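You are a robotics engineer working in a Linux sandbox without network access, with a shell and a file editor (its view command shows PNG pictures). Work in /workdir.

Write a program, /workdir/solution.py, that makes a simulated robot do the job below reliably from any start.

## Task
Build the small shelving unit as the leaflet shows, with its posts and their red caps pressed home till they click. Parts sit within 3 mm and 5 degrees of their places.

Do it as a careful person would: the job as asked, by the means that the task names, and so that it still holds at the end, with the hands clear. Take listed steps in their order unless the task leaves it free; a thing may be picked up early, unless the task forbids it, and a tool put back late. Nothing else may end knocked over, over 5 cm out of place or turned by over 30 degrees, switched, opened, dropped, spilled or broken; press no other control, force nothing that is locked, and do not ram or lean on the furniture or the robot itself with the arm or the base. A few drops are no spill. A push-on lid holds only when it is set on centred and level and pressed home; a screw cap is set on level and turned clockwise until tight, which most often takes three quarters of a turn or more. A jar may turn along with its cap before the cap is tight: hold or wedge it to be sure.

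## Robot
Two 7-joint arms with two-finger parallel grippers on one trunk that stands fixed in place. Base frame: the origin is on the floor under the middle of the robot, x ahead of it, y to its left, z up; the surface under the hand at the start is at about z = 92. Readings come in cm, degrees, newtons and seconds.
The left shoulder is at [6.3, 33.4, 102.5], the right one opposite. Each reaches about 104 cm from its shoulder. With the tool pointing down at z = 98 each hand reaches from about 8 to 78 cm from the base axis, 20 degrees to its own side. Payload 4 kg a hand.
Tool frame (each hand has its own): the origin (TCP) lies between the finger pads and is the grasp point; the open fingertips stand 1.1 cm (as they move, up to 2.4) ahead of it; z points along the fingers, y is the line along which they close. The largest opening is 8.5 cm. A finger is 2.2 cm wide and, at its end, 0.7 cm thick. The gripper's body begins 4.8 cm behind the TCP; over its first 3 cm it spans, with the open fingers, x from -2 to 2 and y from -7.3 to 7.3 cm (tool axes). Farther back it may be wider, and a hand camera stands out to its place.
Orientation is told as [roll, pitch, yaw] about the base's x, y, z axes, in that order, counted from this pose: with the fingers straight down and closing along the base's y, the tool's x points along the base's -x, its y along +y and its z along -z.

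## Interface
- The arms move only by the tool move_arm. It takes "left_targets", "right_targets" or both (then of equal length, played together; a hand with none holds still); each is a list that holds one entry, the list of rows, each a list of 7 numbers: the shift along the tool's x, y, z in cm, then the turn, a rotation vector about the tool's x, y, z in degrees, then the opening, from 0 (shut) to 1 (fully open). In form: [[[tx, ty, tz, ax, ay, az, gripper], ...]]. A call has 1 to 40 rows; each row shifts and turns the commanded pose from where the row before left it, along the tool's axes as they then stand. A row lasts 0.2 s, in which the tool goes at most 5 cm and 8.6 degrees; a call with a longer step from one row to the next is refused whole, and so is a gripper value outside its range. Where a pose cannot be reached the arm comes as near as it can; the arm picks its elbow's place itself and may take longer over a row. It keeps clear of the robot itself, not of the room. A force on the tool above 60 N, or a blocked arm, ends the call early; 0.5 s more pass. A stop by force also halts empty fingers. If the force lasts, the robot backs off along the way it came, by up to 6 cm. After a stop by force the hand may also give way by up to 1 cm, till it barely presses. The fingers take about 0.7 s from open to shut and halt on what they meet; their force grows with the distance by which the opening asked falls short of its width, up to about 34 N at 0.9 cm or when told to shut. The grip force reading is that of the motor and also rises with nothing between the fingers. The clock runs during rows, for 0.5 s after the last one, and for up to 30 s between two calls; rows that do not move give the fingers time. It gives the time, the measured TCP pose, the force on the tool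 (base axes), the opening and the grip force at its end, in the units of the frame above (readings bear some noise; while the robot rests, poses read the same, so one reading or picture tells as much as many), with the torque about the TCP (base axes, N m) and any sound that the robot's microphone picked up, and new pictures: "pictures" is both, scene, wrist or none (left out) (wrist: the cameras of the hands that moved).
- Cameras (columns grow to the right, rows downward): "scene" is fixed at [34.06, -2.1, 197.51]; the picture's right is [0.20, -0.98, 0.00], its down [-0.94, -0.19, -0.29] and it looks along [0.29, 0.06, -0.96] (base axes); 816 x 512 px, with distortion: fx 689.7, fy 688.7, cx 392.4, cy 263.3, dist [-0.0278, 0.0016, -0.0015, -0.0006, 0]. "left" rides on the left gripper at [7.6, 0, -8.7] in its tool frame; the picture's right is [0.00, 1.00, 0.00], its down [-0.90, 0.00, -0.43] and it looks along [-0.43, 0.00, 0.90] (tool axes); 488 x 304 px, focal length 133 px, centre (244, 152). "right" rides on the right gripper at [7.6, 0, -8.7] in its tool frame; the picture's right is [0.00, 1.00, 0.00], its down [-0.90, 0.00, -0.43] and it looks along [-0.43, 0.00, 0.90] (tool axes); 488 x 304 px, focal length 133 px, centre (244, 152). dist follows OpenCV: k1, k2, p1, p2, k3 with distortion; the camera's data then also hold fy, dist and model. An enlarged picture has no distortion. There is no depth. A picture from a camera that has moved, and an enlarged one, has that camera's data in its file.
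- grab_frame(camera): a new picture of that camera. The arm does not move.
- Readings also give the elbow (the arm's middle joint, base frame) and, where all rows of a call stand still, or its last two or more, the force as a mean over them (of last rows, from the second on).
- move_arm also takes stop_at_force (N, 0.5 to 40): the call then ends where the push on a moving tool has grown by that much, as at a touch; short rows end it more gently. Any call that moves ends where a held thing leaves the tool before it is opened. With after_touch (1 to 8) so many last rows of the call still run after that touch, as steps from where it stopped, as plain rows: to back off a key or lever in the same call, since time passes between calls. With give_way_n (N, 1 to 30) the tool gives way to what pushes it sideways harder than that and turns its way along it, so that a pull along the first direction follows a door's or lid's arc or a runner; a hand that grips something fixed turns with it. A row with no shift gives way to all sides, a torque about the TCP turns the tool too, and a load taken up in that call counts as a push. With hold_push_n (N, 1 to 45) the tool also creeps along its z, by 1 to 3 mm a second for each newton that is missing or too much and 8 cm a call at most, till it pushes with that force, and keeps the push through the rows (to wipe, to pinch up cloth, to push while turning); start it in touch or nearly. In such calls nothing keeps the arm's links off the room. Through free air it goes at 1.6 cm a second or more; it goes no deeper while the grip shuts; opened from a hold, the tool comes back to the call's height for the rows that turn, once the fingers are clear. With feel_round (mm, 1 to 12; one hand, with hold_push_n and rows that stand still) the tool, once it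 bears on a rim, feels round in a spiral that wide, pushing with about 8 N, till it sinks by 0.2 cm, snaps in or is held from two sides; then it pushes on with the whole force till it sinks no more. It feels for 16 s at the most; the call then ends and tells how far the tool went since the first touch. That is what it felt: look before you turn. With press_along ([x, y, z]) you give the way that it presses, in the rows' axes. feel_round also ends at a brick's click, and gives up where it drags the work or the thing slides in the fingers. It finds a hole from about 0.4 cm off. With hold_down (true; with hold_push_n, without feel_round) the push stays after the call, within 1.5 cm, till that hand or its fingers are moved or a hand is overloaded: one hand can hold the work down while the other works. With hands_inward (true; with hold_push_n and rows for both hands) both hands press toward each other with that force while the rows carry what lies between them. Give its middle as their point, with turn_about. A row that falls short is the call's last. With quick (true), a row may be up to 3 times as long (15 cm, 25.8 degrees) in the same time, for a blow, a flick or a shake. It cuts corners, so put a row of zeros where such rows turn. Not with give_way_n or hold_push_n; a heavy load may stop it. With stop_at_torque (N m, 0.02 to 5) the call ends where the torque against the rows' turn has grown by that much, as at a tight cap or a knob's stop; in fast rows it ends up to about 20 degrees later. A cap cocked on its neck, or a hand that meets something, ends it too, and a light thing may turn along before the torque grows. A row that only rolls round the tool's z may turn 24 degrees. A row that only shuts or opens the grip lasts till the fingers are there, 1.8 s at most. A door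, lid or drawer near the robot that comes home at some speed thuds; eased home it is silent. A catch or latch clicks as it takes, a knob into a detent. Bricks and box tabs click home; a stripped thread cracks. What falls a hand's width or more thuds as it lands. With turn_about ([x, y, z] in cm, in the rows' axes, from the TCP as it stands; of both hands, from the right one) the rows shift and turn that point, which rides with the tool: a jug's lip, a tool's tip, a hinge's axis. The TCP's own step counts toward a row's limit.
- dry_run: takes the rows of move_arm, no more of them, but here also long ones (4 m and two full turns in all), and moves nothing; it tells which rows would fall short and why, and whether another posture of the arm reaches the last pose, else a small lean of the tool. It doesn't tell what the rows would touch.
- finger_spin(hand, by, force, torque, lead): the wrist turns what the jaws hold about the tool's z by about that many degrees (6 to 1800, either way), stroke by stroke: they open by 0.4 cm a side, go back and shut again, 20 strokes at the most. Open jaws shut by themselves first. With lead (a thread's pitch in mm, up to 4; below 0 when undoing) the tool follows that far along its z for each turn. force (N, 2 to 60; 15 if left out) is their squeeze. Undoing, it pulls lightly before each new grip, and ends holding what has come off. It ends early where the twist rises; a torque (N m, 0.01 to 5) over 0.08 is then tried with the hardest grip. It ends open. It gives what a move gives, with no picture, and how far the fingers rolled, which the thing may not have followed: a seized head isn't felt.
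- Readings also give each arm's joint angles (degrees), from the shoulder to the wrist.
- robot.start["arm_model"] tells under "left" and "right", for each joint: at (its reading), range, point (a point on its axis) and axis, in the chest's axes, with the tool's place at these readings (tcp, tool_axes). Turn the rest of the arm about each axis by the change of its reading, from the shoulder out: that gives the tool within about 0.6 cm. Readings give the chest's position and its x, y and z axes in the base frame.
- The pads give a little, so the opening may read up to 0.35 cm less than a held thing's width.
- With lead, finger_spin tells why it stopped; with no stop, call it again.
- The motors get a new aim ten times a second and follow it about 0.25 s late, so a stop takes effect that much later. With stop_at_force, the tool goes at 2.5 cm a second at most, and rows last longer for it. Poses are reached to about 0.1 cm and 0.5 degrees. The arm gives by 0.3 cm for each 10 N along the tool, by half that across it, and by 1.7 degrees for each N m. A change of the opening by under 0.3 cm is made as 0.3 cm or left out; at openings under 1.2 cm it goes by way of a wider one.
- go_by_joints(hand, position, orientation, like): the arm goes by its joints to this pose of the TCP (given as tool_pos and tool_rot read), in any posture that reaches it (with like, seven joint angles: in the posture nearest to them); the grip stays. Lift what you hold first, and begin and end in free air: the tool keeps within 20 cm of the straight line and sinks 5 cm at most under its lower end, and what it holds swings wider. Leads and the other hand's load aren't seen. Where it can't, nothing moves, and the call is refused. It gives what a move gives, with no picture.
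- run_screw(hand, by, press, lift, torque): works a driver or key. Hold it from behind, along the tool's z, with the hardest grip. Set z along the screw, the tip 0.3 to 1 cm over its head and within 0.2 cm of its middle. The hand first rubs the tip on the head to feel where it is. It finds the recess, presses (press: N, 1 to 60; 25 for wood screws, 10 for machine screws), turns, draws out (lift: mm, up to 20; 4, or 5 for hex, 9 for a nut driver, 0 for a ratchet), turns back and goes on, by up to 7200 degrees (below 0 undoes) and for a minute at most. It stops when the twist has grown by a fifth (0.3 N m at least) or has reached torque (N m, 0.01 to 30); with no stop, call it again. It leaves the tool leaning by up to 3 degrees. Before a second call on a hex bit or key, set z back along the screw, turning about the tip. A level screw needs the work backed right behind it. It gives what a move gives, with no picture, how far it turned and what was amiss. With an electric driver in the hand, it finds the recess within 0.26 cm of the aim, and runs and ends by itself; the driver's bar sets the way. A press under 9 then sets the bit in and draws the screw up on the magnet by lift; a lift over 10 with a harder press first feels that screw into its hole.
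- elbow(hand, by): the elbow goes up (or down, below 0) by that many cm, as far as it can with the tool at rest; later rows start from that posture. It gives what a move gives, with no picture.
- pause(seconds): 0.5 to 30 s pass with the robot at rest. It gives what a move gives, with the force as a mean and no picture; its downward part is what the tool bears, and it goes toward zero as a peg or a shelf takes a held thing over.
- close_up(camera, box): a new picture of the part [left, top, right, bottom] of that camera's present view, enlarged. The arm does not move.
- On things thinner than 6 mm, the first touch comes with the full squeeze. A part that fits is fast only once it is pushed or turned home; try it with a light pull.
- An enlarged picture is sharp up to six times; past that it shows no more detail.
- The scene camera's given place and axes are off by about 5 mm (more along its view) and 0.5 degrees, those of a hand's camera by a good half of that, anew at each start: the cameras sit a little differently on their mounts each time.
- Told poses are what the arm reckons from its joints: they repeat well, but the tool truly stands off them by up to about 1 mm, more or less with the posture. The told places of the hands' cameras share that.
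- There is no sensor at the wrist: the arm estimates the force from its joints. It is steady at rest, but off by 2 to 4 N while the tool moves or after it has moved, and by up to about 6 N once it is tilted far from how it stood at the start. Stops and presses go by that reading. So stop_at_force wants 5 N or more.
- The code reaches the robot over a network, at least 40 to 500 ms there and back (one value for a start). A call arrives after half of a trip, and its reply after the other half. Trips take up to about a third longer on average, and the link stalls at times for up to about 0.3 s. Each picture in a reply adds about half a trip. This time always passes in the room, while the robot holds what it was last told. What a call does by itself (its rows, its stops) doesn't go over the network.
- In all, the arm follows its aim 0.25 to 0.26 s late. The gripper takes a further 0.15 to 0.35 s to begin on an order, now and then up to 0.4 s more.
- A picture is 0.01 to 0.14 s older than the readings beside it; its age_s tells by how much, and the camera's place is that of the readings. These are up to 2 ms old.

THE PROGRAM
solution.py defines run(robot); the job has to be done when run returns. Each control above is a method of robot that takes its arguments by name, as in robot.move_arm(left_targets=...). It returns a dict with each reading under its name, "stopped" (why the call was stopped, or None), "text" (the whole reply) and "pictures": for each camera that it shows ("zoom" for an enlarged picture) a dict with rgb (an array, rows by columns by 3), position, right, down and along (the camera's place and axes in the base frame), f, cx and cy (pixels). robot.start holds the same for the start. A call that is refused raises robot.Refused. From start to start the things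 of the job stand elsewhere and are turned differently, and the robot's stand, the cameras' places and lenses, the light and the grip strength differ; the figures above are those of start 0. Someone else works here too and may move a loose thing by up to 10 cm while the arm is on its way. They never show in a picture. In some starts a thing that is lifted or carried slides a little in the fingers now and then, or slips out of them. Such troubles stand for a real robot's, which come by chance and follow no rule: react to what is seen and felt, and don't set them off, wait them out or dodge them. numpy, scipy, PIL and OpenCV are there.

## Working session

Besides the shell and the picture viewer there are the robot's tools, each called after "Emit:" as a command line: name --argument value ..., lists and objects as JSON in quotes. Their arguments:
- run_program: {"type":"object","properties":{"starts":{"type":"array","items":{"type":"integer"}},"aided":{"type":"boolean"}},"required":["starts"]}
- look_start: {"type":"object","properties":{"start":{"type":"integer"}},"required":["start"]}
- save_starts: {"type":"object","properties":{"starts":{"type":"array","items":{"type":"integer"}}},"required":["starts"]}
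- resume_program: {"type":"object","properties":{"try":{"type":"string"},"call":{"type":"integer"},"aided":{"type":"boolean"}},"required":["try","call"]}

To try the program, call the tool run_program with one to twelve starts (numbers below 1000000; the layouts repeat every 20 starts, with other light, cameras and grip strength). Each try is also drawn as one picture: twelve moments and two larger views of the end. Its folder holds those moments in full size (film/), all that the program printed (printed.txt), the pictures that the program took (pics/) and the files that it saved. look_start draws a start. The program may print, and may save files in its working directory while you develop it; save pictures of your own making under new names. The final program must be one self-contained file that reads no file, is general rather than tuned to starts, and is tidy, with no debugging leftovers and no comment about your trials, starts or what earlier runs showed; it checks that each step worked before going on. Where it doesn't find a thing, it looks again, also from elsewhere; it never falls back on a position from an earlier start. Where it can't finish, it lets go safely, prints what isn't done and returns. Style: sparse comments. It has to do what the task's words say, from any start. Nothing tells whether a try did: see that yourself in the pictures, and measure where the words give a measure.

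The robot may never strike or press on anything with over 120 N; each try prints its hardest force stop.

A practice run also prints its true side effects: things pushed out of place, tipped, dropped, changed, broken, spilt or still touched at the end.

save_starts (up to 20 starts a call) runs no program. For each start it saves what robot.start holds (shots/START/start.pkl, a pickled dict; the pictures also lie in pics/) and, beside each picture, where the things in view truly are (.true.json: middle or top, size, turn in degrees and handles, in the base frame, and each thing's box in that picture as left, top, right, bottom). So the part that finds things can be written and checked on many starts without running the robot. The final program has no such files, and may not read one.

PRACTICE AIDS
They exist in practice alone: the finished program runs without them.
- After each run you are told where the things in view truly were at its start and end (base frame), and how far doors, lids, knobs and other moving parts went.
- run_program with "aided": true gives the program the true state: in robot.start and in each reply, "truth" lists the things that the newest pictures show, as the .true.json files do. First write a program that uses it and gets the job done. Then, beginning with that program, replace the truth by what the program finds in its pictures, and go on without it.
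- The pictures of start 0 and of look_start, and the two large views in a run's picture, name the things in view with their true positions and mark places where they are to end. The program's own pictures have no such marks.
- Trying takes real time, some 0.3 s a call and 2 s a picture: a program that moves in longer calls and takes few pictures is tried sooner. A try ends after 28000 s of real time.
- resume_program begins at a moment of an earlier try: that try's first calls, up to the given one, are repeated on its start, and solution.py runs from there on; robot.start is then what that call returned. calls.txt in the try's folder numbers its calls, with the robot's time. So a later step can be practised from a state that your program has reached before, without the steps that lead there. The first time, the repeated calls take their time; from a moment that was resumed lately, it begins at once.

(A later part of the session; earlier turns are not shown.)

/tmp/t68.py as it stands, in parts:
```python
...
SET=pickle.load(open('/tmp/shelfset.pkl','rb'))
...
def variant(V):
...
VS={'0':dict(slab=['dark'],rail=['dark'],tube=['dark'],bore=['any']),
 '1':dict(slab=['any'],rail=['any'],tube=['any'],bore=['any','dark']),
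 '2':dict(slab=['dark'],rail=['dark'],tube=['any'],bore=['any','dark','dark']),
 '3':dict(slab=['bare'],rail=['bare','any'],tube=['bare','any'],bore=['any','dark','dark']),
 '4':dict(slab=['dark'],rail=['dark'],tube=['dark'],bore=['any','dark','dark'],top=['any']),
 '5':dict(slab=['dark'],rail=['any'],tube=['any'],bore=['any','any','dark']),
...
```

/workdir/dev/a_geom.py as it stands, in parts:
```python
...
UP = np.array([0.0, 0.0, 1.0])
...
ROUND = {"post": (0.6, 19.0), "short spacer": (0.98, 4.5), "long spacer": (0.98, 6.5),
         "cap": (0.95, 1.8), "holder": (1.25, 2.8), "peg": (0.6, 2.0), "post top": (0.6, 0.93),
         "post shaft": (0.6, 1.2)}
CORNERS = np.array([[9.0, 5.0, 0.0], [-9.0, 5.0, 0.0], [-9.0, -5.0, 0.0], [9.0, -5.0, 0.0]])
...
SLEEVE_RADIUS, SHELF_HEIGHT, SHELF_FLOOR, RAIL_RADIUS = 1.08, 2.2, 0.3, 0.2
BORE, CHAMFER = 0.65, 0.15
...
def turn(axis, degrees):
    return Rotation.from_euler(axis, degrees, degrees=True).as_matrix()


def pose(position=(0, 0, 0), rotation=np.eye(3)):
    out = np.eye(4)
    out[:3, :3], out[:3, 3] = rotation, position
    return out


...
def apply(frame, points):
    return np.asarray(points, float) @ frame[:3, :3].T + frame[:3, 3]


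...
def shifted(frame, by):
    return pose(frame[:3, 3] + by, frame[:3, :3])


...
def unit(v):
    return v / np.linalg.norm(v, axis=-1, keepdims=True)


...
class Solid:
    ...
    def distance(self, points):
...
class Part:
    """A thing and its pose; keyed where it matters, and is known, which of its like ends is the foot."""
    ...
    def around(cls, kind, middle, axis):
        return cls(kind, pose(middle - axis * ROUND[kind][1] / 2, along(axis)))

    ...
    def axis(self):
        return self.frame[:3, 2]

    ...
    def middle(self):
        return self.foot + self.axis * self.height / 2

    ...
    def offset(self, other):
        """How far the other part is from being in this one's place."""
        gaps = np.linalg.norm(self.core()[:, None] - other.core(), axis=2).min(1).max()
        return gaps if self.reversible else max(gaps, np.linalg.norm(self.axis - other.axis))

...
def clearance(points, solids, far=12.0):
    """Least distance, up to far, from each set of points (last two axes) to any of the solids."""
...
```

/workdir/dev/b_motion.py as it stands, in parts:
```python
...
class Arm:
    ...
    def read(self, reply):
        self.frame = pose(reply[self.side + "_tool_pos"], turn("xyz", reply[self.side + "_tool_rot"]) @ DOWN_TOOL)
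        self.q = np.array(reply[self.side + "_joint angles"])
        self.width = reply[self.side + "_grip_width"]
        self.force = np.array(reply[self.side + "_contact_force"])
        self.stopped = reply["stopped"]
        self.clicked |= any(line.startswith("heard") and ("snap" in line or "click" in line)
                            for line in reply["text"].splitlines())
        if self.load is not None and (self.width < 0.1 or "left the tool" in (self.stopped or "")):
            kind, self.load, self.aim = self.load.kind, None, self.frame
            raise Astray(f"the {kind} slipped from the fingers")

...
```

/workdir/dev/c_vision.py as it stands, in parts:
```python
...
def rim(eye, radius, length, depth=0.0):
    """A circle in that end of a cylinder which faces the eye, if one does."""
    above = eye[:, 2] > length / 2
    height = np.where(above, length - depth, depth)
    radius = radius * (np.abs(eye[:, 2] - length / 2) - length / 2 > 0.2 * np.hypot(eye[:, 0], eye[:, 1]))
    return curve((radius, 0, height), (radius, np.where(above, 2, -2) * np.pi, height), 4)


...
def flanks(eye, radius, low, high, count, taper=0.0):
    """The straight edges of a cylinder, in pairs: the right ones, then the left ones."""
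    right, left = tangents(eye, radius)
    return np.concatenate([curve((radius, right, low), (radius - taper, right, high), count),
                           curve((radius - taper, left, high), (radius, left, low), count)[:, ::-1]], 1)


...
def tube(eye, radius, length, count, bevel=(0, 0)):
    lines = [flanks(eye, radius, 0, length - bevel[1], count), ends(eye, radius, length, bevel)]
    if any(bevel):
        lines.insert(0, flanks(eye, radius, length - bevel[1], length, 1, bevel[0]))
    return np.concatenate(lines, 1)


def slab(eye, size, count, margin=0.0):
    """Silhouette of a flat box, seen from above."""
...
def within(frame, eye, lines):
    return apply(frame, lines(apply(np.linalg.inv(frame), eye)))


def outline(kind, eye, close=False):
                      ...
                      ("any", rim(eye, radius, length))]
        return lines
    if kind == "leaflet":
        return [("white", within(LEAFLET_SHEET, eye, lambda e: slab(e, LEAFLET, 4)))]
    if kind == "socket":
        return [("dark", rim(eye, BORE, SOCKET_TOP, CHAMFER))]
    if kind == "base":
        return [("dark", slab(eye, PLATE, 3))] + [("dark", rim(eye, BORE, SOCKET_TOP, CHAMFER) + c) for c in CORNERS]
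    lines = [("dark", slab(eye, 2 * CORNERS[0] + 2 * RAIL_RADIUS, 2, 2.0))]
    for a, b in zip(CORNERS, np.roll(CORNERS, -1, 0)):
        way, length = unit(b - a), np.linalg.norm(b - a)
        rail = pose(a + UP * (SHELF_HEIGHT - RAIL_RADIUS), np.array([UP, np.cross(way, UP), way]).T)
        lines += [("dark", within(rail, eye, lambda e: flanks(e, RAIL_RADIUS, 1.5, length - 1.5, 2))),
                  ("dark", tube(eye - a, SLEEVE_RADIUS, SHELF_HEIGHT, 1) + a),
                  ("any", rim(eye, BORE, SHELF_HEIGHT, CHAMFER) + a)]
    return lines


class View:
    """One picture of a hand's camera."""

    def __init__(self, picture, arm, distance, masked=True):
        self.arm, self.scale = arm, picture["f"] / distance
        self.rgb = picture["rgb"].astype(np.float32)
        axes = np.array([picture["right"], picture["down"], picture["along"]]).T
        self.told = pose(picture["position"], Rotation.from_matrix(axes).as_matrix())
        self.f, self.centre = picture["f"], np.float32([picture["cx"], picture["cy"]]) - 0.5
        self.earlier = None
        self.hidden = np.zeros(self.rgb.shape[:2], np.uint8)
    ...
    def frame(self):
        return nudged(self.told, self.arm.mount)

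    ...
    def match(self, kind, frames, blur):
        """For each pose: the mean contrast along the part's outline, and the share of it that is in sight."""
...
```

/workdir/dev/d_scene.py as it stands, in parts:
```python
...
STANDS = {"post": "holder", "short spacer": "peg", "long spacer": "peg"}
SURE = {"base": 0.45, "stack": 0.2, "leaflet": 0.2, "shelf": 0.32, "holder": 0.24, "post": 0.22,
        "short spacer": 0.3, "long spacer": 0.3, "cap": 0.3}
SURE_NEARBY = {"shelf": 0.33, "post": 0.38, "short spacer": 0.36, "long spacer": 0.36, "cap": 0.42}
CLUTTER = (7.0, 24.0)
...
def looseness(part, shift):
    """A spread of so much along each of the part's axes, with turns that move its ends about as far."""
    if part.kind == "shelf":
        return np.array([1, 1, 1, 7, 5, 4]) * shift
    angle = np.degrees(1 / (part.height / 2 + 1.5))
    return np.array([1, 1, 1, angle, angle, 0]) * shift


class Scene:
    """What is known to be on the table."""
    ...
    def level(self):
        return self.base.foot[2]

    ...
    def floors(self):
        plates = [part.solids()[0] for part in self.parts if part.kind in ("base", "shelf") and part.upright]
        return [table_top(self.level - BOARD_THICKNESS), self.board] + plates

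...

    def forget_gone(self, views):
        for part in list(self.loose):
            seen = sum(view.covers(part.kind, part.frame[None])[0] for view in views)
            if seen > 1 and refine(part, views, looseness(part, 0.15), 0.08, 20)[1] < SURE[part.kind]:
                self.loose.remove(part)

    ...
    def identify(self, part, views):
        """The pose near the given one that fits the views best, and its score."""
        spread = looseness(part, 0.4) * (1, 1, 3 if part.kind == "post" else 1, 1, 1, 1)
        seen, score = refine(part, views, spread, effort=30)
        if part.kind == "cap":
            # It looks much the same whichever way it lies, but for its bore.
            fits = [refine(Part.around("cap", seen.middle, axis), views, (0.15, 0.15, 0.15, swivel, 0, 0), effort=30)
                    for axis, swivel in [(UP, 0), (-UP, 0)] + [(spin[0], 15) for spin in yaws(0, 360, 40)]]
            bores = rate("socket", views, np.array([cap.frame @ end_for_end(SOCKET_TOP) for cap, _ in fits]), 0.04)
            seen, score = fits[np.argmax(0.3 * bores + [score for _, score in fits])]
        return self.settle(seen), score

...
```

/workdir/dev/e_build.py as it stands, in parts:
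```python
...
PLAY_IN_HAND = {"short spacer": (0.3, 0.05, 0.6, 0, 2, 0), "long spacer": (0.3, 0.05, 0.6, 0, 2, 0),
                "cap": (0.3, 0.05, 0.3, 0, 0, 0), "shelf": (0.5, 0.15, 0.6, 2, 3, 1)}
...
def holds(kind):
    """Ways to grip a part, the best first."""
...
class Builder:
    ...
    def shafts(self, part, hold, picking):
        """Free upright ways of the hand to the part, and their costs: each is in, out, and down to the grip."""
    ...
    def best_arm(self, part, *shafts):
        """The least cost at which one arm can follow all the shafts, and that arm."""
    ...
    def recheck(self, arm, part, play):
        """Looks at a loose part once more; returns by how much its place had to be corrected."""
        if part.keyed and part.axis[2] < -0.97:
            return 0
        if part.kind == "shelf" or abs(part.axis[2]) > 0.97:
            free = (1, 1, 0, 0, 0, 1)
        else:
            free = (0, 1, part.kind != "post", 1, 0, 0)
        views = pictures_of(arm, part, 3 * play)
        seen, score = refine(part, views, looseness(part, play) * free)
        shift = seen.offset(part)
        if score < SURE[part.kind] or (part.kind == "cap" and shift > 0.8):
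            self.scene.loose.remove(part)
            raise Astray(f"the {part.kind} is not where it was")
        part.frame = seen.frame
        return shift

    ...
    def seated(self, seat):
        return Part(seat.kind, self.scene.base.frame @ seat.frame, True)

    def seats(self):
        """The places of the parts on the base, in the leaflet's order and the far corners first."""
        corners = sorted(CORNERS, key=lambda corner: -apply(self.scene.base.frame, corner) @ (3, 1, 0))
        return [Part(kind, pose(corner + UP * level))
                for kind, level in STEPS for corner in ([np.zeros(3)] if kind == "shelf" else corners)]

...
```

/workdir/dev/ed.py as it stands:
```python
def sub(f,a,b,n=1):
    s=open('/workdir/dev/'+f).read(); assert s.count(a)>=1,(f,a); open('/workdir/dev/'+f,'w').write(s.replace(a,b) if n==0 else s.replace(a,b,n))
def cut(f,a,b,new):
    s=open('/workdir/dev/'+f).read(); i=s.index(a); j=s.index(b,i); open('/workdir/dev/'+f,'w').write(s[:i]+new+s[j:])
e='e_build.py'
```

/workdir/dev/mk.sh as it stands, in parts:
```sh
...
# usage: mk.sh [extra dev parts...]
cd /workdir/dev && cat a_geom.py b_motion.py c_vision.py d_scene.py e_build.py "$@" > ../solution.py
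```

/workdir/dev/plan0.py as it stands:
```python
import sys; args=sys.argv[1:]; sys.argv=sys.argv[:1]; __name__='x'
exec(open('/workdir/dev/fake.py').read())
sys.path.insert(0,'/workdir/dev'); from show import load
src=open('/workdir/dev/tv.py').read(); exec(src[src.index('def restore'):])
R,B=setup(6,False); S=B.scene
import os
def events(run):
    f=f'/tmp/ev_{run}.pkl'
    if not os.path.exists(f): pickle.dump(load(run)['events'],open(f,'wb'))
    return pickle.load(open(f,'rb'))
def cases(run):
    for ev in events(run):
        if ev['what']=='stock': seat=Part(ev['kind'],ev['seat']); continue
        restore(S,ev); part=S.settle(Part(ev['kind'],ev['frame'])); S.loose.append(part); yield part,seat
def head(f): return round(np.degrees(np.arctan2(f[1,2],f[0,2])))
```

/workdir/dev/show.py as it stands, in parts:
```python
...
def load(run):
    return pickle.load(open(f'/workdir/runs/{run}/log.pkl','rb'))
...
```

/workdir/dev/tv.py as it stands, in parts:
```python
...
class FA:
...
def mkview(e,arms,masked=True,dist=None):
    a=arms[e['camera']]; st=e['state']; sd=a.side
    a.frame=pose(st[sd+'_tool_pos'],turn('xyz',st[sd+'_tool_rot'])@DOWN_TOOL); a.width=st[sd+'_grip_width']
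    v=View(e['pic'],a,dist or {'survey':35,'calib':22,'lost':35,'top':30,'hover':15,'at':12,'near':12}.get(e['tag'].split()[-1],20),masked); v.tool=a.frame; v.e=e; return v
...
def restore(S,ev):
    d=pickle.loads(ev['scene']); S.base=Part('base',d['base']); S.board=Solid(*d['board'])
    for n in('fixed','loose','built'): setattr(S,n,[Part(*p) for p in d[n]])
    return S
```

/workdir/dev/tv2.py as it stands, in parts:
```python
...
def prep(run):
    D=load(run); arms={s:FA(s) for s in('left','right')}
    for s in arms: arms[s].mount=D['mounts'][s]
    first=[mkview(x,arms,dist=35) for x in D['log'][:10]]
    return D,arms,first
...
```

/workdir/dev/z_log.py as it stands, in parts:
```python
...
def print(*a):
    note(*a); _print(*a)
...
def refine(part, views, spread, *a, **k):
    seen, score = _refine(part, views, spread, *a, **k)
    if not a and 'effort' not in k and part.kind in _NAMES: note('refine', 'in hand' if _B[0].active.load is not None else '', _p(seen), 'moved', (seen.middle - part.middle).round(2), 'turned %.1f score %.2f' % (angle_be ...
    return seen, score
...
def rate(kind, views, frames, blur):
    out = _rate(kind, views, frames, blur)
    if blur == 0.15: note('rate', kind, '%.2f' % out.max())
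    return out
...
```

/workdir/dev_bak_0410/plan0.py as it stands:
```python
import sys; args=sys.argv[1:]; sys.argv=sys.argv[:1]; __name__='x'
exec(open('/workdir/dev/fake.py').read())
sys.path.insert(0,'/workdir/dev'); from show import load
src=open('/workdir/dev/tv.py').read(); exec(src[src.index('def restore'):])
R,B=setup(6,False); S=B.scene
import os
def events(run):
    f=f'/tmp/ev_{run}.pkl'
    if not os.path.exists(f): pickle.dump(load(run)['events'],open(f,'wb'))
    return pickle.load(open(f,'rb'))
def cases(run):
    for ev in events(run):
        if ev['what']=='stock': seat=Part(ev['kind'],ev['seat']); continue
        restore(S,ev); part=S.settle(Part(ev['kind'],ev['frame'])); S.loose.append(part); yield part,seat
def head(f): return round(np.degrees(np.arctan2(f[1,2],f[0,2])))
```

```bash
cd /tmp && export OMP_NUM_THREADS=1 OPENBLAS_NUM_THREADS=1 && cat > /tmp/t70.py <<'E'
import sys,re,gc; runs=sys.argv[1:]; __name__='x'
exec(open('/tmp/t68.py').read()); del SET
for run in runs:
    D,arms,first=prep(run); L=[x for x in D['log'] if x['camera']!='scene']; base=D['base']
    lines=open(f'/workdir/runs/{run}/moves.txt').read().split('\n'); n=0; level=[7.5,16.2]; k=-1
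    for i,l in enumerate(lines):
        m=re.match(r'  #(\d+)',l)
        if m: n=int(m[1])
        if l.startswith('=== FILL shelf'):
            k+=1; seat=Part('shelf',base@pose(UP*level[k])); xs=[x for x in L if x['n']<=n+2][-2:]
            V=[mkview(x,arms,dist=np.linalg.norm(np.array(x['pic']['position'])-seat.middle)) for x in xs[:1]]
            o=[]
            for nm in '05': variant(VS[nm]); o+=[rate('shelf',V,seat.frame[None],0.15)[0],refine(seat,V,looseness(seat,0.4),effort=30)[1]]
            print(run,k,'empty seat rate/identify',np.array(o))
        if l.startswith('refine in hand shelf'):
            x=[x for x in L if x['n']==n+1][0]; v=mkview(x,arms,dist=16); p=Part('shelf',v.tool@np.linalg.inv(holds('shelf')[0].tool)); o=[]
            for nm in '05':
                variant(VS[nm]); q,s=refine(p,[v],PLAY_IN_HAND['shelf'],stiffness=0.004); o.append((q,s))
            T=[t for t in x['truth'] or [] if t['name']=='basket shelf' and np.linalg.norm(t['centre']-q.middle)<2]
            print('   hand',*['%.2f'%s for _,s in o],'diff',o[1][0].middle-o[0][0].middle,'off %.2f'%o[1][0].offset(o[0][0]),*[(q.middle-t['centre']) for t in T for q,_ in o])
        if l.startswith('rate shelf'):
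            x=[x for x in L if x['n']==n+2]
            if x:
                V=[mkview(x[0],arms,dist=np.linalg.norm(np.array(x[0]['pic']['position'])-seat.middle))]; o=[]
                for nm in '05': variant(VS[nm]); o+=[rate('shelf',V,seat.frame[None],0.15)[0]]
                print('   seated',np.array(o),l)
    del D,L; gc.collect()
E
(timeout 570 python /tmp/t70.py 018_start48 018_start49 019_start53 020_start57 > /tmp/o0.txt 2>&1 & timeout 570 python /tmp/t70.py 019_start54 018_start51 020_start58 020_start60 > /tmp/o1.txt 2>&1; wait); cat /tmp/o0.txt /tmp/o1.txt | sed 's/array//g'
```

```text
018_start48 0 empty seat rate/identify [0.03 0.19 0.22 0.25]
   hand 0.53 0.50 diff [ 0.04 -0.31 -0.06] off 0.70 [-0.07 -0.07 -0.07] [-0.03 -0.38 -0.13]
   seated [0.48 0.39] rate shelf 0.48
018_start48 1 empty seat rate/identify [0.17 0.13 0.24 0.22]
   hand 0.52 0.49 diff [ 0.05 -0.31  0.  ] off 0.70 [-0.05 -0.12 -0.14] [ 0.   -0.42 -0.14]
   seated [0.5 0.4] rate shelf 0.50
018_start49 0 empty seat rate/identify [0.02 0.17 0.24 0.27]
   hand 0.51 0.50 diff [ 0.03 -0.26  0.16] off 0.85 [ 0.02 -0.01 -0.23] [ 0.05 -0.26 -0.07]
   seated [0.46 0.37] rate shelf 0.46
018_start49 1 empty seat rate/identify [0.15 0.21 0.25 0.25]
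   seated [0.39 0.37] rate shelf 0.40
019_start53 0 empty seat rate/identify [0.1  0.16 0.23 0.22]
   hand 0.54 0.49 diff [ 0.03 -0.23  0.15] off 0.82 [ 0.07 -0.1  -0.07] [ 0.1  -0.34  0.08]
   seated [0.47 0.38] rate shelf 0.47
020_start57 0 empty seat rate/identify [0.03 0.19 0.25 0.26]
   hand 0.57 0.51 diff [ 0.08 -0.3  -0.05] off 0.70
   seated [0.5 0.4] rate shelf 0.50
020_start57 1 empty seat rate/identify [0.17 0.2  0.26 0.24]
   hand 0.54 0.51 diff [ 0.01 -0.26  0.14] off 0.85
   seated [0.51 0.4 ] rate shelf 0.51
019_start54 0 empty seat rate/identify [0.08 0.09 0.23 0.29]
   hand 0.49 0.48 diff [ 0.06 -0.28  0.05] off 0.67 [-0.05  0.06 -0.15] [ 0.01 -0.22 -0.1 ]
   seated [0.43 0.38] rate shelf 0.43
019_start54 1 empty seat rate/identify [0.17 0.2  0.27 0.24]
   hand 0.49 0.48 diff [ 0.08 -0.3   0.  ] off 0.68 [ 0.03  0.01 -0.08] [ 0.11 -0.29 -0.08]
   seated [0.47 0.38] rate shelf 0.47
018_start51 0 empty seat rate/identify [0.02 0.2  0.22 0.29]
   hand 0.54 0.51 diff [ 0.03 -0.27  0.05] off 0.78 [-0.07 -0.11 -0.19] [-0.04 -0.38 -0.14]
   seated [0.47 0.37] rate shelf 0.47
018_start51 1 empty seat rate/identify [0.18 0.17 0.25 0.24]
   hand 0.54 0.50 diff [ 0.02 -0.31  0.03] off 0.77 [-0.07 -0.05 -0.16] [-0.05 -0.35 -0.13]
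   seated [0.49 0.4 ] rate shelf 0.49
020_start58 0 empty seat rate/identify [-0.    0.2   0.23  0.26]
   hand 0.54 0.48 diff [ 0.05 -0.29  0.07] off 0.74
   seated [0.49 0.41] rate shelf 0.49
020_start58 1 empty seat rate/identify [0.15 0.19 0.26 0.22]
   hand 0.51 0.49 diff [ 0.03 -0.31 -0.02] off 0.68
   seated [0.47 0.38] rate shelf 0.47
020_start60 0 empty seat rate/identify [0.05 0.18 0.2  0.27]
   hand 0.55 0.51 diff [ 0.05 -0.27  0.1 ] off 0.78
   seated [0.49 0.39] rate shelf 0.49
020_start60 1 empty seat rate/identify [0.18 0.2  0.26 0.24]
   hand 0.55 0.50 diff [ 0.05 -0.24  0.13] off 0.78
   seated [0.5 0.4] rate shelf 0.50
```

```bash
cd /workdir/dev && python - <<'E'
from ed import *
c='c_vision.py'; d='d_scene.py'
cut(c,'    lines = [("dark", slab(eye, 2 * CORNERS[0] + 2 * RAIL_RADIUS, 2, 2.0))]','\n\nclass View','''    # A shelf is darker than the board, but on the table only its bores are.
    wire, bore = ("any", ("any", "any", "dark")) if kind == "shelf on table" else ("dark", ("any",))
    lines = [("dark", slab(eye, 2 * CORNERS[0] + 2 * RAIL_RADIUS, 2, 2.0))]
    for a, b in zip(CORNERS, np.roll(CORNERS, -1, 0)):
        way, length = unit(b - a), np.linalg.norm(b - a)
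        rail = pose(a + UP * (SHELF_HEIGHT - RAIL_RADIUS), np.array([UP, np.cross(way, UP), way]).T)
        lines += [(wire, within(rail, eye, lambda e: flanks(e, RAIL_RADIUS, 1.5, length - 1.5, 2))),
                  (wire, tube(eye - a, SLEEVE_RADIUS, SHELF_HEIGHT, 1) + a)]
        lines += [(feature, rim(eye, BORE, SHELF_HEIGHT, CHAMFER) + a) for feature in bore]
    return lines
''')
sub(d,'''    def forget_gone(self, views):''','''    def sight(self, part, views, spread, **options):
        """Refines the pose of a loose part against the ground that it is on."""
        corners = apply(part.frame, CORNERS) * (1, 1, 0) + UP * (self.level - 1)
        kind = "shelf on table" if part.kind == "shelf" and self.board.distance(corners).max() > 0 else part.kind
        seen, score = refine(Part(kind, part.frame), views, spread, **options)
        return Part(part.kind, seen.frame), score

    def forget_gone(self, views):''')
sub(d,'refine(part, views, looseness(part, 0.15), 0.08, 20)[1]','self.sight(part, views, looseness(part, 0.15), finest=0.08, effort=20)[1]')
sub(d,'seen, score = refine(part, views, spread, effort=30)','seen, score = self.sight(part, views, spread, effort=30)')
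sub(e,'seen, score = refine(part, views, looseness(part, play) * free)','seen, score = self.scene.sight(part, views, looseness(part, play) * free)')
sub(d,'"leaflet": 0.2, "shelf": 0.32','"leaflet": 0.2, "shelf": 0.3')
sub(d,'SURE_NEARBY = {"shelf": 0.33','SURE_NEARBY = {"shelf": 0.34')
E
cd /tmp && export OMP_NUM_THREADS=1 OPENBLAS_NUM_THREADS=1 && cat > /tmp/t71.py <<'E'
import sys; sys.path.insert(0,'/workdir/dev')
from tv2 import *
for c in pickle.load(open('/tmp/shelfset.pkl','rb')):
    if not c['ex'] or c['guess'][0,3]>58: continue
    arms={s:FA(s) for s in('left','right')}
    for s in arms: arms[s].mount=c['mounts'][s]
    S=restore(Scene(),c['ev']); V=[mkview(x,arms,dist=30) for x in c['ex']]
    p,s=S.identify(Part('shelf',shifted(c['guess'],[0.2,-0.3,-0.6])),V); print(p.middle,p.axis,'%.2f'%s,c['true'] and c['true']['centre'])
E
timeout 500 python /tmp/t71.py
```

```text
[37.13  2.63 92.9 ] [-0. -0.  1.] 0.50 [37.1, 2.7, 93.1]
[37.99 23.42 93.36] [0. 0. 1.] 0.46 [38.1, 23.5, 93.1]
[37.14  7.14 93.01] [-0.01 -0.01  1.  ] 0.52 [37.2, 7.2, 93.1]
[36.89  2.64 92.99] [-0.   -0.01  1.  ] 0.49 [36.8, 2.6, 93.1]
[37.92 24.61 93.36] [0. 0. 1.] 0.50 [37.9, 24.7, 93.1]
[37.03  7.81 93.01] [-0.01 -0.01  1.  ] 0.50 [37.0, 7.8, 93.1]
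[47.05 -6.17 94.05] [-0.12 -0.    0.99] 0.44 [47.1, -6.1, 94.1]
[56.97 -8.26 94.25] [-0.03 -0.08  1.  ] 0.15 None
[32.46 -7.1  92.73] [-0.05 -0.03  1.  ] 0.15 None
[51.09 -9.05 95.52] [-0.22  0.14  0.97] 0.17 None
[55.86 32.21 94.28] [0. 0. 1.] 0.50 [55.9, 32.2, 94.3]
```

```bash
cd /tmp && export OMP_NUM_THREADS=1 OPENBLAS_NUM_THREADS=1 && cat > /tmp/mc.py <<'E'
exec(open('/workdir/dev/plan0.py').read())
SEATS=B.seats(); FULL=list(S.loose); FIXED=list(S.fixed)
def stage(k):
    S.built=[B.seated(s) for s in SEATS[:k]]; S.loose=list(FULL); S.fixed=FIXED; src=None
    for s in SEATS[:k+1]:
        src=min((p for p in S.loose if p.kind==s.kind),key=lambda p:np.linalg.norm(p.middle-B.seated(s).middle)); S.loose.remove(src)
    return SEATS[k],src
def sample(seed):
    r=np.random.default_rng(seed); k=r.choice([0,1,2,3,0,1,2,3,4,5,6,7,9,10,11,12,14,15,16,17]); seat,src=stage(k); kind=seat.kind; rad,L=ROUND[kind]
    solids=S.solids()
    while True:
        t=np.clip(r.uniform(-0.5,1.4),0,1); xy=(src.foot*(1-t)+B.seated(seat).foot*t)[:2]+r.normal(0,3+L/4,2)-(8*np.sin(np.pi*t),0)
        a=r.uniform(0,np.pi); ax=np.array([np.cos(a),np.sin(a),0]); 
        top=max(f.top for f in S.floors() if f.distance(np.array([*xy,f.top-0.1]))<0)
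        def free(p): return clearance(apply(p.frame,np.outer(np.linspace(rad*0.6,L-rad*0.6,20),UP)),solids)>rad-0.03
        p=Part.around(kind,np.array([*xy,top+rad]),ax)
        if not free(p): continue
        d=np.cross(ax,UP)*r.choice([-1,1])
        for _ in range(int(r.exponential(6)/0.1)):
            q=Part(kind,shifted(p.frame,d*0.1))
            if not free(q):
                # swing round the contact
                alt=[Part.around(kind,p.middle+d*0.1,turn('z',s)@p.axis) for s in (0.7,-0.7,3,-3)]; alt=[x for x in alt if free(x)]
                if not alt: break
                q=alt[0]; d=np.cross(q.axis,UP)*np.sign(np.cross(q.axis,UP)@d)
            p=q
        x,y,_=p.middle; top=max([f.top for f in S.floors() if f.distance(np.array([x,y,f.top-0.1]))<0 and f.top<p.middle[2]],default=0)
        p=Part.around(kind,np.array([x,y,top+rad]),p.axis)
        if top and free(p): S.loose.append(p); return k,p
def pickable(p):
    geo=False
    for i,h in enumerate(holds(p.kind)):
        sh=B.shafts(p,h,True)
        if sh[0]:
            geo=True
            if B.best_arm(p,sh)[1]: return i
    return 'reach' if geo else None
if args:
  for seed in eval(args[0]):
    k,p=sample(seed); t=time.time(); print(seed,k,p.kind,p.middle,round(np.degrees(np.arctan2(p.axis[1],p.axis[0]))),pickable(p),flush=True)
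E
(timeout 570 python /tmp/mc.py "range(0,300,2)" > /tmp/o0.txt 2>&1 & timeout 570 python /tmp/mc.py "range(1,300,2)" > /tmp/o1.txt 2>&1; wait); cat /tmp/o0.txt /tmp/o1.txt | awk '{k=$3; n[k]++} /None|reach/{f[k]++} END{for(k in n) print k,f[k],n[k]}'; cat /tmp/o0.txt /tmp/o1.txt | grep "None\|reach" | sort -k3,3 -k5 | head -90
```

```text
cap 18 62
short 23 69
long 19 63
post 50 106
7 16 cap [72.5  2.  94.2] 54 reach
52 17 cap [56.  2. 95.] 21 None
55 17 cap [58.1  4.  95. ] 89 None
45 16 cap [53.8  8.4 94.2] 130 None
192 14 cap [56.6  9.7 95. ] 173 None
124 15 cap [64.8 -4.2 94.2] 118 reach
13 15 cap [71.6 -6.1 94.2] 14 reach
208 15 cap [71.3 -8.3 94.2] 49 reach
225 15 cap [ 47.3 -14.   93. ] 118 None
89 15 cap [ 57.9 -17.9  94.2] 161 None
0 15 cap [ 58.2 -12.   94.2] 146 None
86 17 cap [ 58.3 -28.4  94.2] 66 None
243 16 cap [ 58.4  13.9 110.7] 52 None
239 14 cap [ 58.5  11.  110.7] 17 None
216 17 cap [ 59.    4.4 110.7] 6 reach
39 17 cap [ 59.3   9.7 110.7] 169 reach
183 17 cap [ 65.6   9.4 110.7] 136 None
197 16 cap [ 65.7   8.3 110.7] 58 None
242 11 long spacer [ 58.2  10.7 102. ] 90 None
238 10 long spacer [ 61.9   1.1 102. ] 160 None
59 12 long spacer [ 62.    0.2 102. ] 0 None
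82 11 long spacer [ 65.8  11.5 102. ] 91 None
44 10 long spacer [ 68.  -11.9  94.2] 29 reach
177 10 long spacer [ 68.2 -11.9  94.2] 27 reach
75 10 long spacer [ 68.2 -16.   94.2] 168 reach
262 11 long spacer [ 71.4 -24.8  94.2] 94 None
170 12 long spacer [ 71.4 -29.   94.2] 77 None
246 11 long spacer [ 72.1 -26.6  94.2] 23 None
70 9 long spacer [57.5  1.5 95. ] 133 None
249 11 long spacer [58.2  7.9 95. ] 32 None
90 10 long spacer [60.4 -2.8 95. ] 119 reach
4 11 long spacer [64.7 -0.3 95. ] 103 None
228 10 long spacer [65.1 -2.5 95. ] 103 reach
84 10 long spacer [66.9 13.7 95. ] 132 None
153 10 long spacer [67.6  4.2 95. ] 166 None
138 9 long spacer [68.2  9.6 95. ] 36 None
5 10 long spacer [73.4 -8.2 94.2] 40 None
191 2 post [68.  14.6 94.6] 153 reach
34 1 post [80.8  3.  93.8] 87 None
116 0 post [69.6  3.9 93.8] 90 None
196 1 post [65.6  6.4 94.6] 87 reach
105 1 post [82.8 -1.5 93.8] 71 None
108 0 post [97.2 -4.  93.8] 40 reach
272 2 post [67.3 -5.3 93.8] 45 None
172 2 post [47.7 -6.3 92.6] 90 None
21 2 post [47.8 17.8 92.6] 90 None
14 3 post [ 47.7 -14.6  92.6] 90 None
113 1 post [ 47.8 -25.9  92.6] 90 None
121 1 post [ 57.8 -20.3  93.8] 90 None
47 1 post [ 64.8 -19.   93.8] 92 None
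37 3 post [ 64.9 -13.1  93.8] 91 None
74 3 post [ 64.9 -17.1  93.8] 90 None
219 2 post [ 65.  -25.7  93.8] 90 reach
126 2 post [ 66.2 -12.8  93.8] -1 reach
293 2 post [ 67.5 -21.6  93.8] 1 reach
49 0 post [ 68.1 -23.7  93.8] 91 reach
94 0 post [ 68.8 -10.5  93.8] 84 reach
142 0 post [ 68.8 -23.2  93.8] 139 None
120 2 post [ 69.3 -13.4  93.8] 93 None
51 3 post [ 70.9 -17.3  93.8] 139 None
114 3 post [ 71.4 -28.4  93.8] 100 reach
118 3 post [ 71.6 -27.5  93.8] 89 reach
112 3 post [ 71.7 -47.2  92.6] 85 reach
35 2 post [ 75.3 -28.6  93.8] 89 reach
36 3 post [ 75.3 -29.8  93.8] 90 reach
144 2 post [ 77.2 -14.5  93.8] 159 None
48 2 post [ 77.2 -20.5  93.8] 79 reach
277 2 post [ 77.6 -52.8  92.6] 38 reach
65 3 post [ 78.1 -15.1  93.8] 72 reach
214 0 post [ 78.2 -15.2  93.8] 72 None
291 1 post [ 78.5 -12.9  93.8] 89 None
168 3 post [ 80.  -35.2  92.6] 0 None
259 0 post [ 80.4 -16.   93.8] 94 reach
147 1 post [ 80.4 -20.3  93.8] 72 reach
123 0 post [ 81.1 -15.1  93.8] 79 None
296 1 post [ 82.8 -10.3  93.8] 105 None
233 1 post [ 83.9 -20.7  93.8] 114 reach
77 1 post [ 84.  -21.7  93.8] 57 reach
288 0 post [ 85.9 -19.2  93.8] 96 reach
23 0 post [ 86.4 -15.7  93.8] 114 reach
210 1 post [ 86.6 -13.2  93.8] -173 None
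81 1 post [ 87.4 -25.8  93.8] 165 reach
180 0 post [ 88.8 -20.1  93.8] 74 reach
286 2 post [ 89.8 -23.5  93.8] 136 reach
79 2 post [ 90.  -11.8  93.8] 162 None
266 3 post [ 90.4 -35.2  92.6] 0 reach
56 3 post [ 91.7 -22.2  93.8] 98 reach
187 7 short spacer [ 55.  -28.5  94.2] 150 reach
261 5 short spacer [ 55.6 -11.1  94.2] 132 None
111 5 short spacer [ 59.3 -20.7  94.2] 141 None
```

```bash
cd /workdir/runs && for r in 0{1,2}*_start*; do grep -h "DROP\|slipped\|^FOUND\|^TRUTH\|no .* in reach" $r/printed.txt 2>/dev/null | awk -v r=$r '/DROP|slipped/{d=$0; n=0; next} d!="" && /^TRUTH|^FOUND/ && n<2 {s[n++]=$0; if(n==2){print substr(r,1,3) substr(r,10), d, "|", s[0], "|", s[1]; d=""}}' ; done | grep -v shelf | sed 's/Looking round again: the//; s/ from the fingers//; s/missing.*//; s/ax \[[^]]*\]//' | cut -c1-190; grep -c "" /dev/null; grep -l "slipped" 0*/printed.txt
```

```text
01439  cap slipped. | TRUTH [([66.9, 17.0, 112.7], 0, -60.0), ([67.0, -1.0, 112.7], 0, -120.0)] | FOUND [([53.0, -29.5, 94.1], 0), ([57.4, -15.3, 94.1], 0)]
01642 DROP post [ 69.04   8.44 110.61]  | TRUTH [([67.7, 13.5, 103.0], 21, -60.0)] | FOUND [([58.0, 7.7, 94.6], 90)] 
01643 DROP post [ 70.05   4.22 111.15]  | TRUTH [([61.1, 9.0, 94.6], 90, -109.0)] | FOUND [([61.2, 9.0, 94.6], 90)] 
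01643 DROP post [ 70.85 -10.52 111.52]  | TRUTH [([61.7, -3.6, 94.5], 85, 48.0)] | FOUND [] 
01644 DROP post [ 69.16  -6.28 110.66]  | TRUTH [([59.4, -0.4, 94.6], 90, -124.0)] | FOUND [([59.5, -0.3, 94.6], 90)] 
01645 DROP post [ 71.19  -1.14 111.99]  | TRUTH [([64.7, 10.0, 94.6], 90, 38.0)] | FOUND [([64.8, 10.0, 94.6], 90)] 
01645 DROP post [ 58.    -2.95 111.47]  | TRUTH [] | FOUND [] 
01742 DROP post [ 72.99  -8.2  112.8 ]  | TRUTH [([61.5, -3.3, 94.6], 85, -140.0)] | FOUND [([61.4, -3.4, 94.7], 85)] 
01742 DROP post [ 71.36 -11.8  111.98]  | TRUTH [([62.3, -2.5, 94.6], 90, -135.0)] | FOUND [([62.4, -2.6, 94.7], 90)] 
01744 DROP post [ 70.39   2.96 111.34]  | TRUTH [([66.2, 13.5, 94.6], 90, -150.0)] | FOUND [([66.3, 13.6, 94.6], 90)] 
01744 DROP post [ 58.13  10.65 110.88]  | TRUTH [([59.1, 21.8, 95.8], 82, -48.0)] | FOUND [([59.1, 21.8, 95.7], 82)] 
01746 DROP post [ 72.82  -8.04 114.13]  | TRUTH [([72.7, 3.3, 94.2], 87, -149.0)] | FOUND [([72.8, 3.3, 94.2], 87)] 
01746 DROP post [ 65.21  -9.48 111.62]  | TRUTH [([61.1, 1.2, 94.6], 90, -127.0)] | FOUND [([61.2, 1.2, 94.6], 90)] 
01746 DROP post [ 68.82 -21.59 115.74]  | TRUTH [([64.9, -18.8, 96.1], 76, -142.0)] | FOUND [([65.0, -18.7, 96.0], 76)] 
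01747 DROP post [ 67.5   -2.25 109.75]  | TRUTH [] | FOUND [] 
01747 DROP post [ 68.21 -20.43 116.21]  | TRUTH [([62.0, -23.5, 93.8], 90, -171.0)] | FOUND [([62.1, -23.5, 93.8], 90)] 
01848  cap slipped. | TRUTH [([28.9, -1.2, 92.9], 90, 117.0)] | FOUND [([28.9, -1.3, 92.9], 90)] 
01851 DROP cap [ 64.92  -2.45 116.33]  | TRUTH [([65.7, -7.2, 94.1], 88, -23.0)] | FOUND [([65.6, -7.2, 94.2], 62)] 
01952 DROP short spacer [ 61.22 -12.16 107.54]  | TRUTH [([63.2, -5.8, 94.2], 90, 95.0)] | FOUND [([62.9, -5.7, 94.3], 90)] 
01953 DROP long spacer [ 61.73  -3.23 118.91]  | TRUTH [([59.5, 4.6, 102.0], 90, -171.0)] | FOUND [([59.4, 4.6, 102.0], 90)] 
01954 DROP short spacer [ 47.55  -6.31 107.29]  | TRUTH [([44.6, 0.8, 93.0], 90, -173.0)] | FOUND [([44.6, 0.9, 93.0], 90)] 
01954 DROP short spacer [ 59.31 -17.13 101.41]  | TRUTH [([67.0, 17.0, 98.4], 180, -52.0), ([63.0, -14.0, 94.1], 90, 169.0)] | FOUND [([62.9, -13.9, 94.2], 90)] 
01954 DROP long spacer [ 65.92 -16.64 103.38]  | TRUTH [] | FOUND [] 
01954 DROP cap [ 52.96 -23.41  97.11]  | TRUTH [] | FOUND [] 
01954 DROP cap [ 51.63 -18.81 107.36]  | TRUTH [] | FOUND [] 
02057  post slipped. | TRUTH [] | FOUND [([27.9, 2.2, 92.6], 90)] 
02060  short spacer slipped. | TRUTH [] | FOUND [([43.0, -19.3, 93.0], 90)] 
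02060  long spacer slipped. | TRUTH [] | FOUND [([57.0, -13.0, 94.2], 90)] 
0
014_start34/printed.txt
014_start35/printed.txt
014_start39/printed.txt
018_start48/printed.txt
018_start50/printed.txt
019_start55/printed.txt
020_start57/printed.txt
020_start59/printed.txt
020_start60/printed.txt
```

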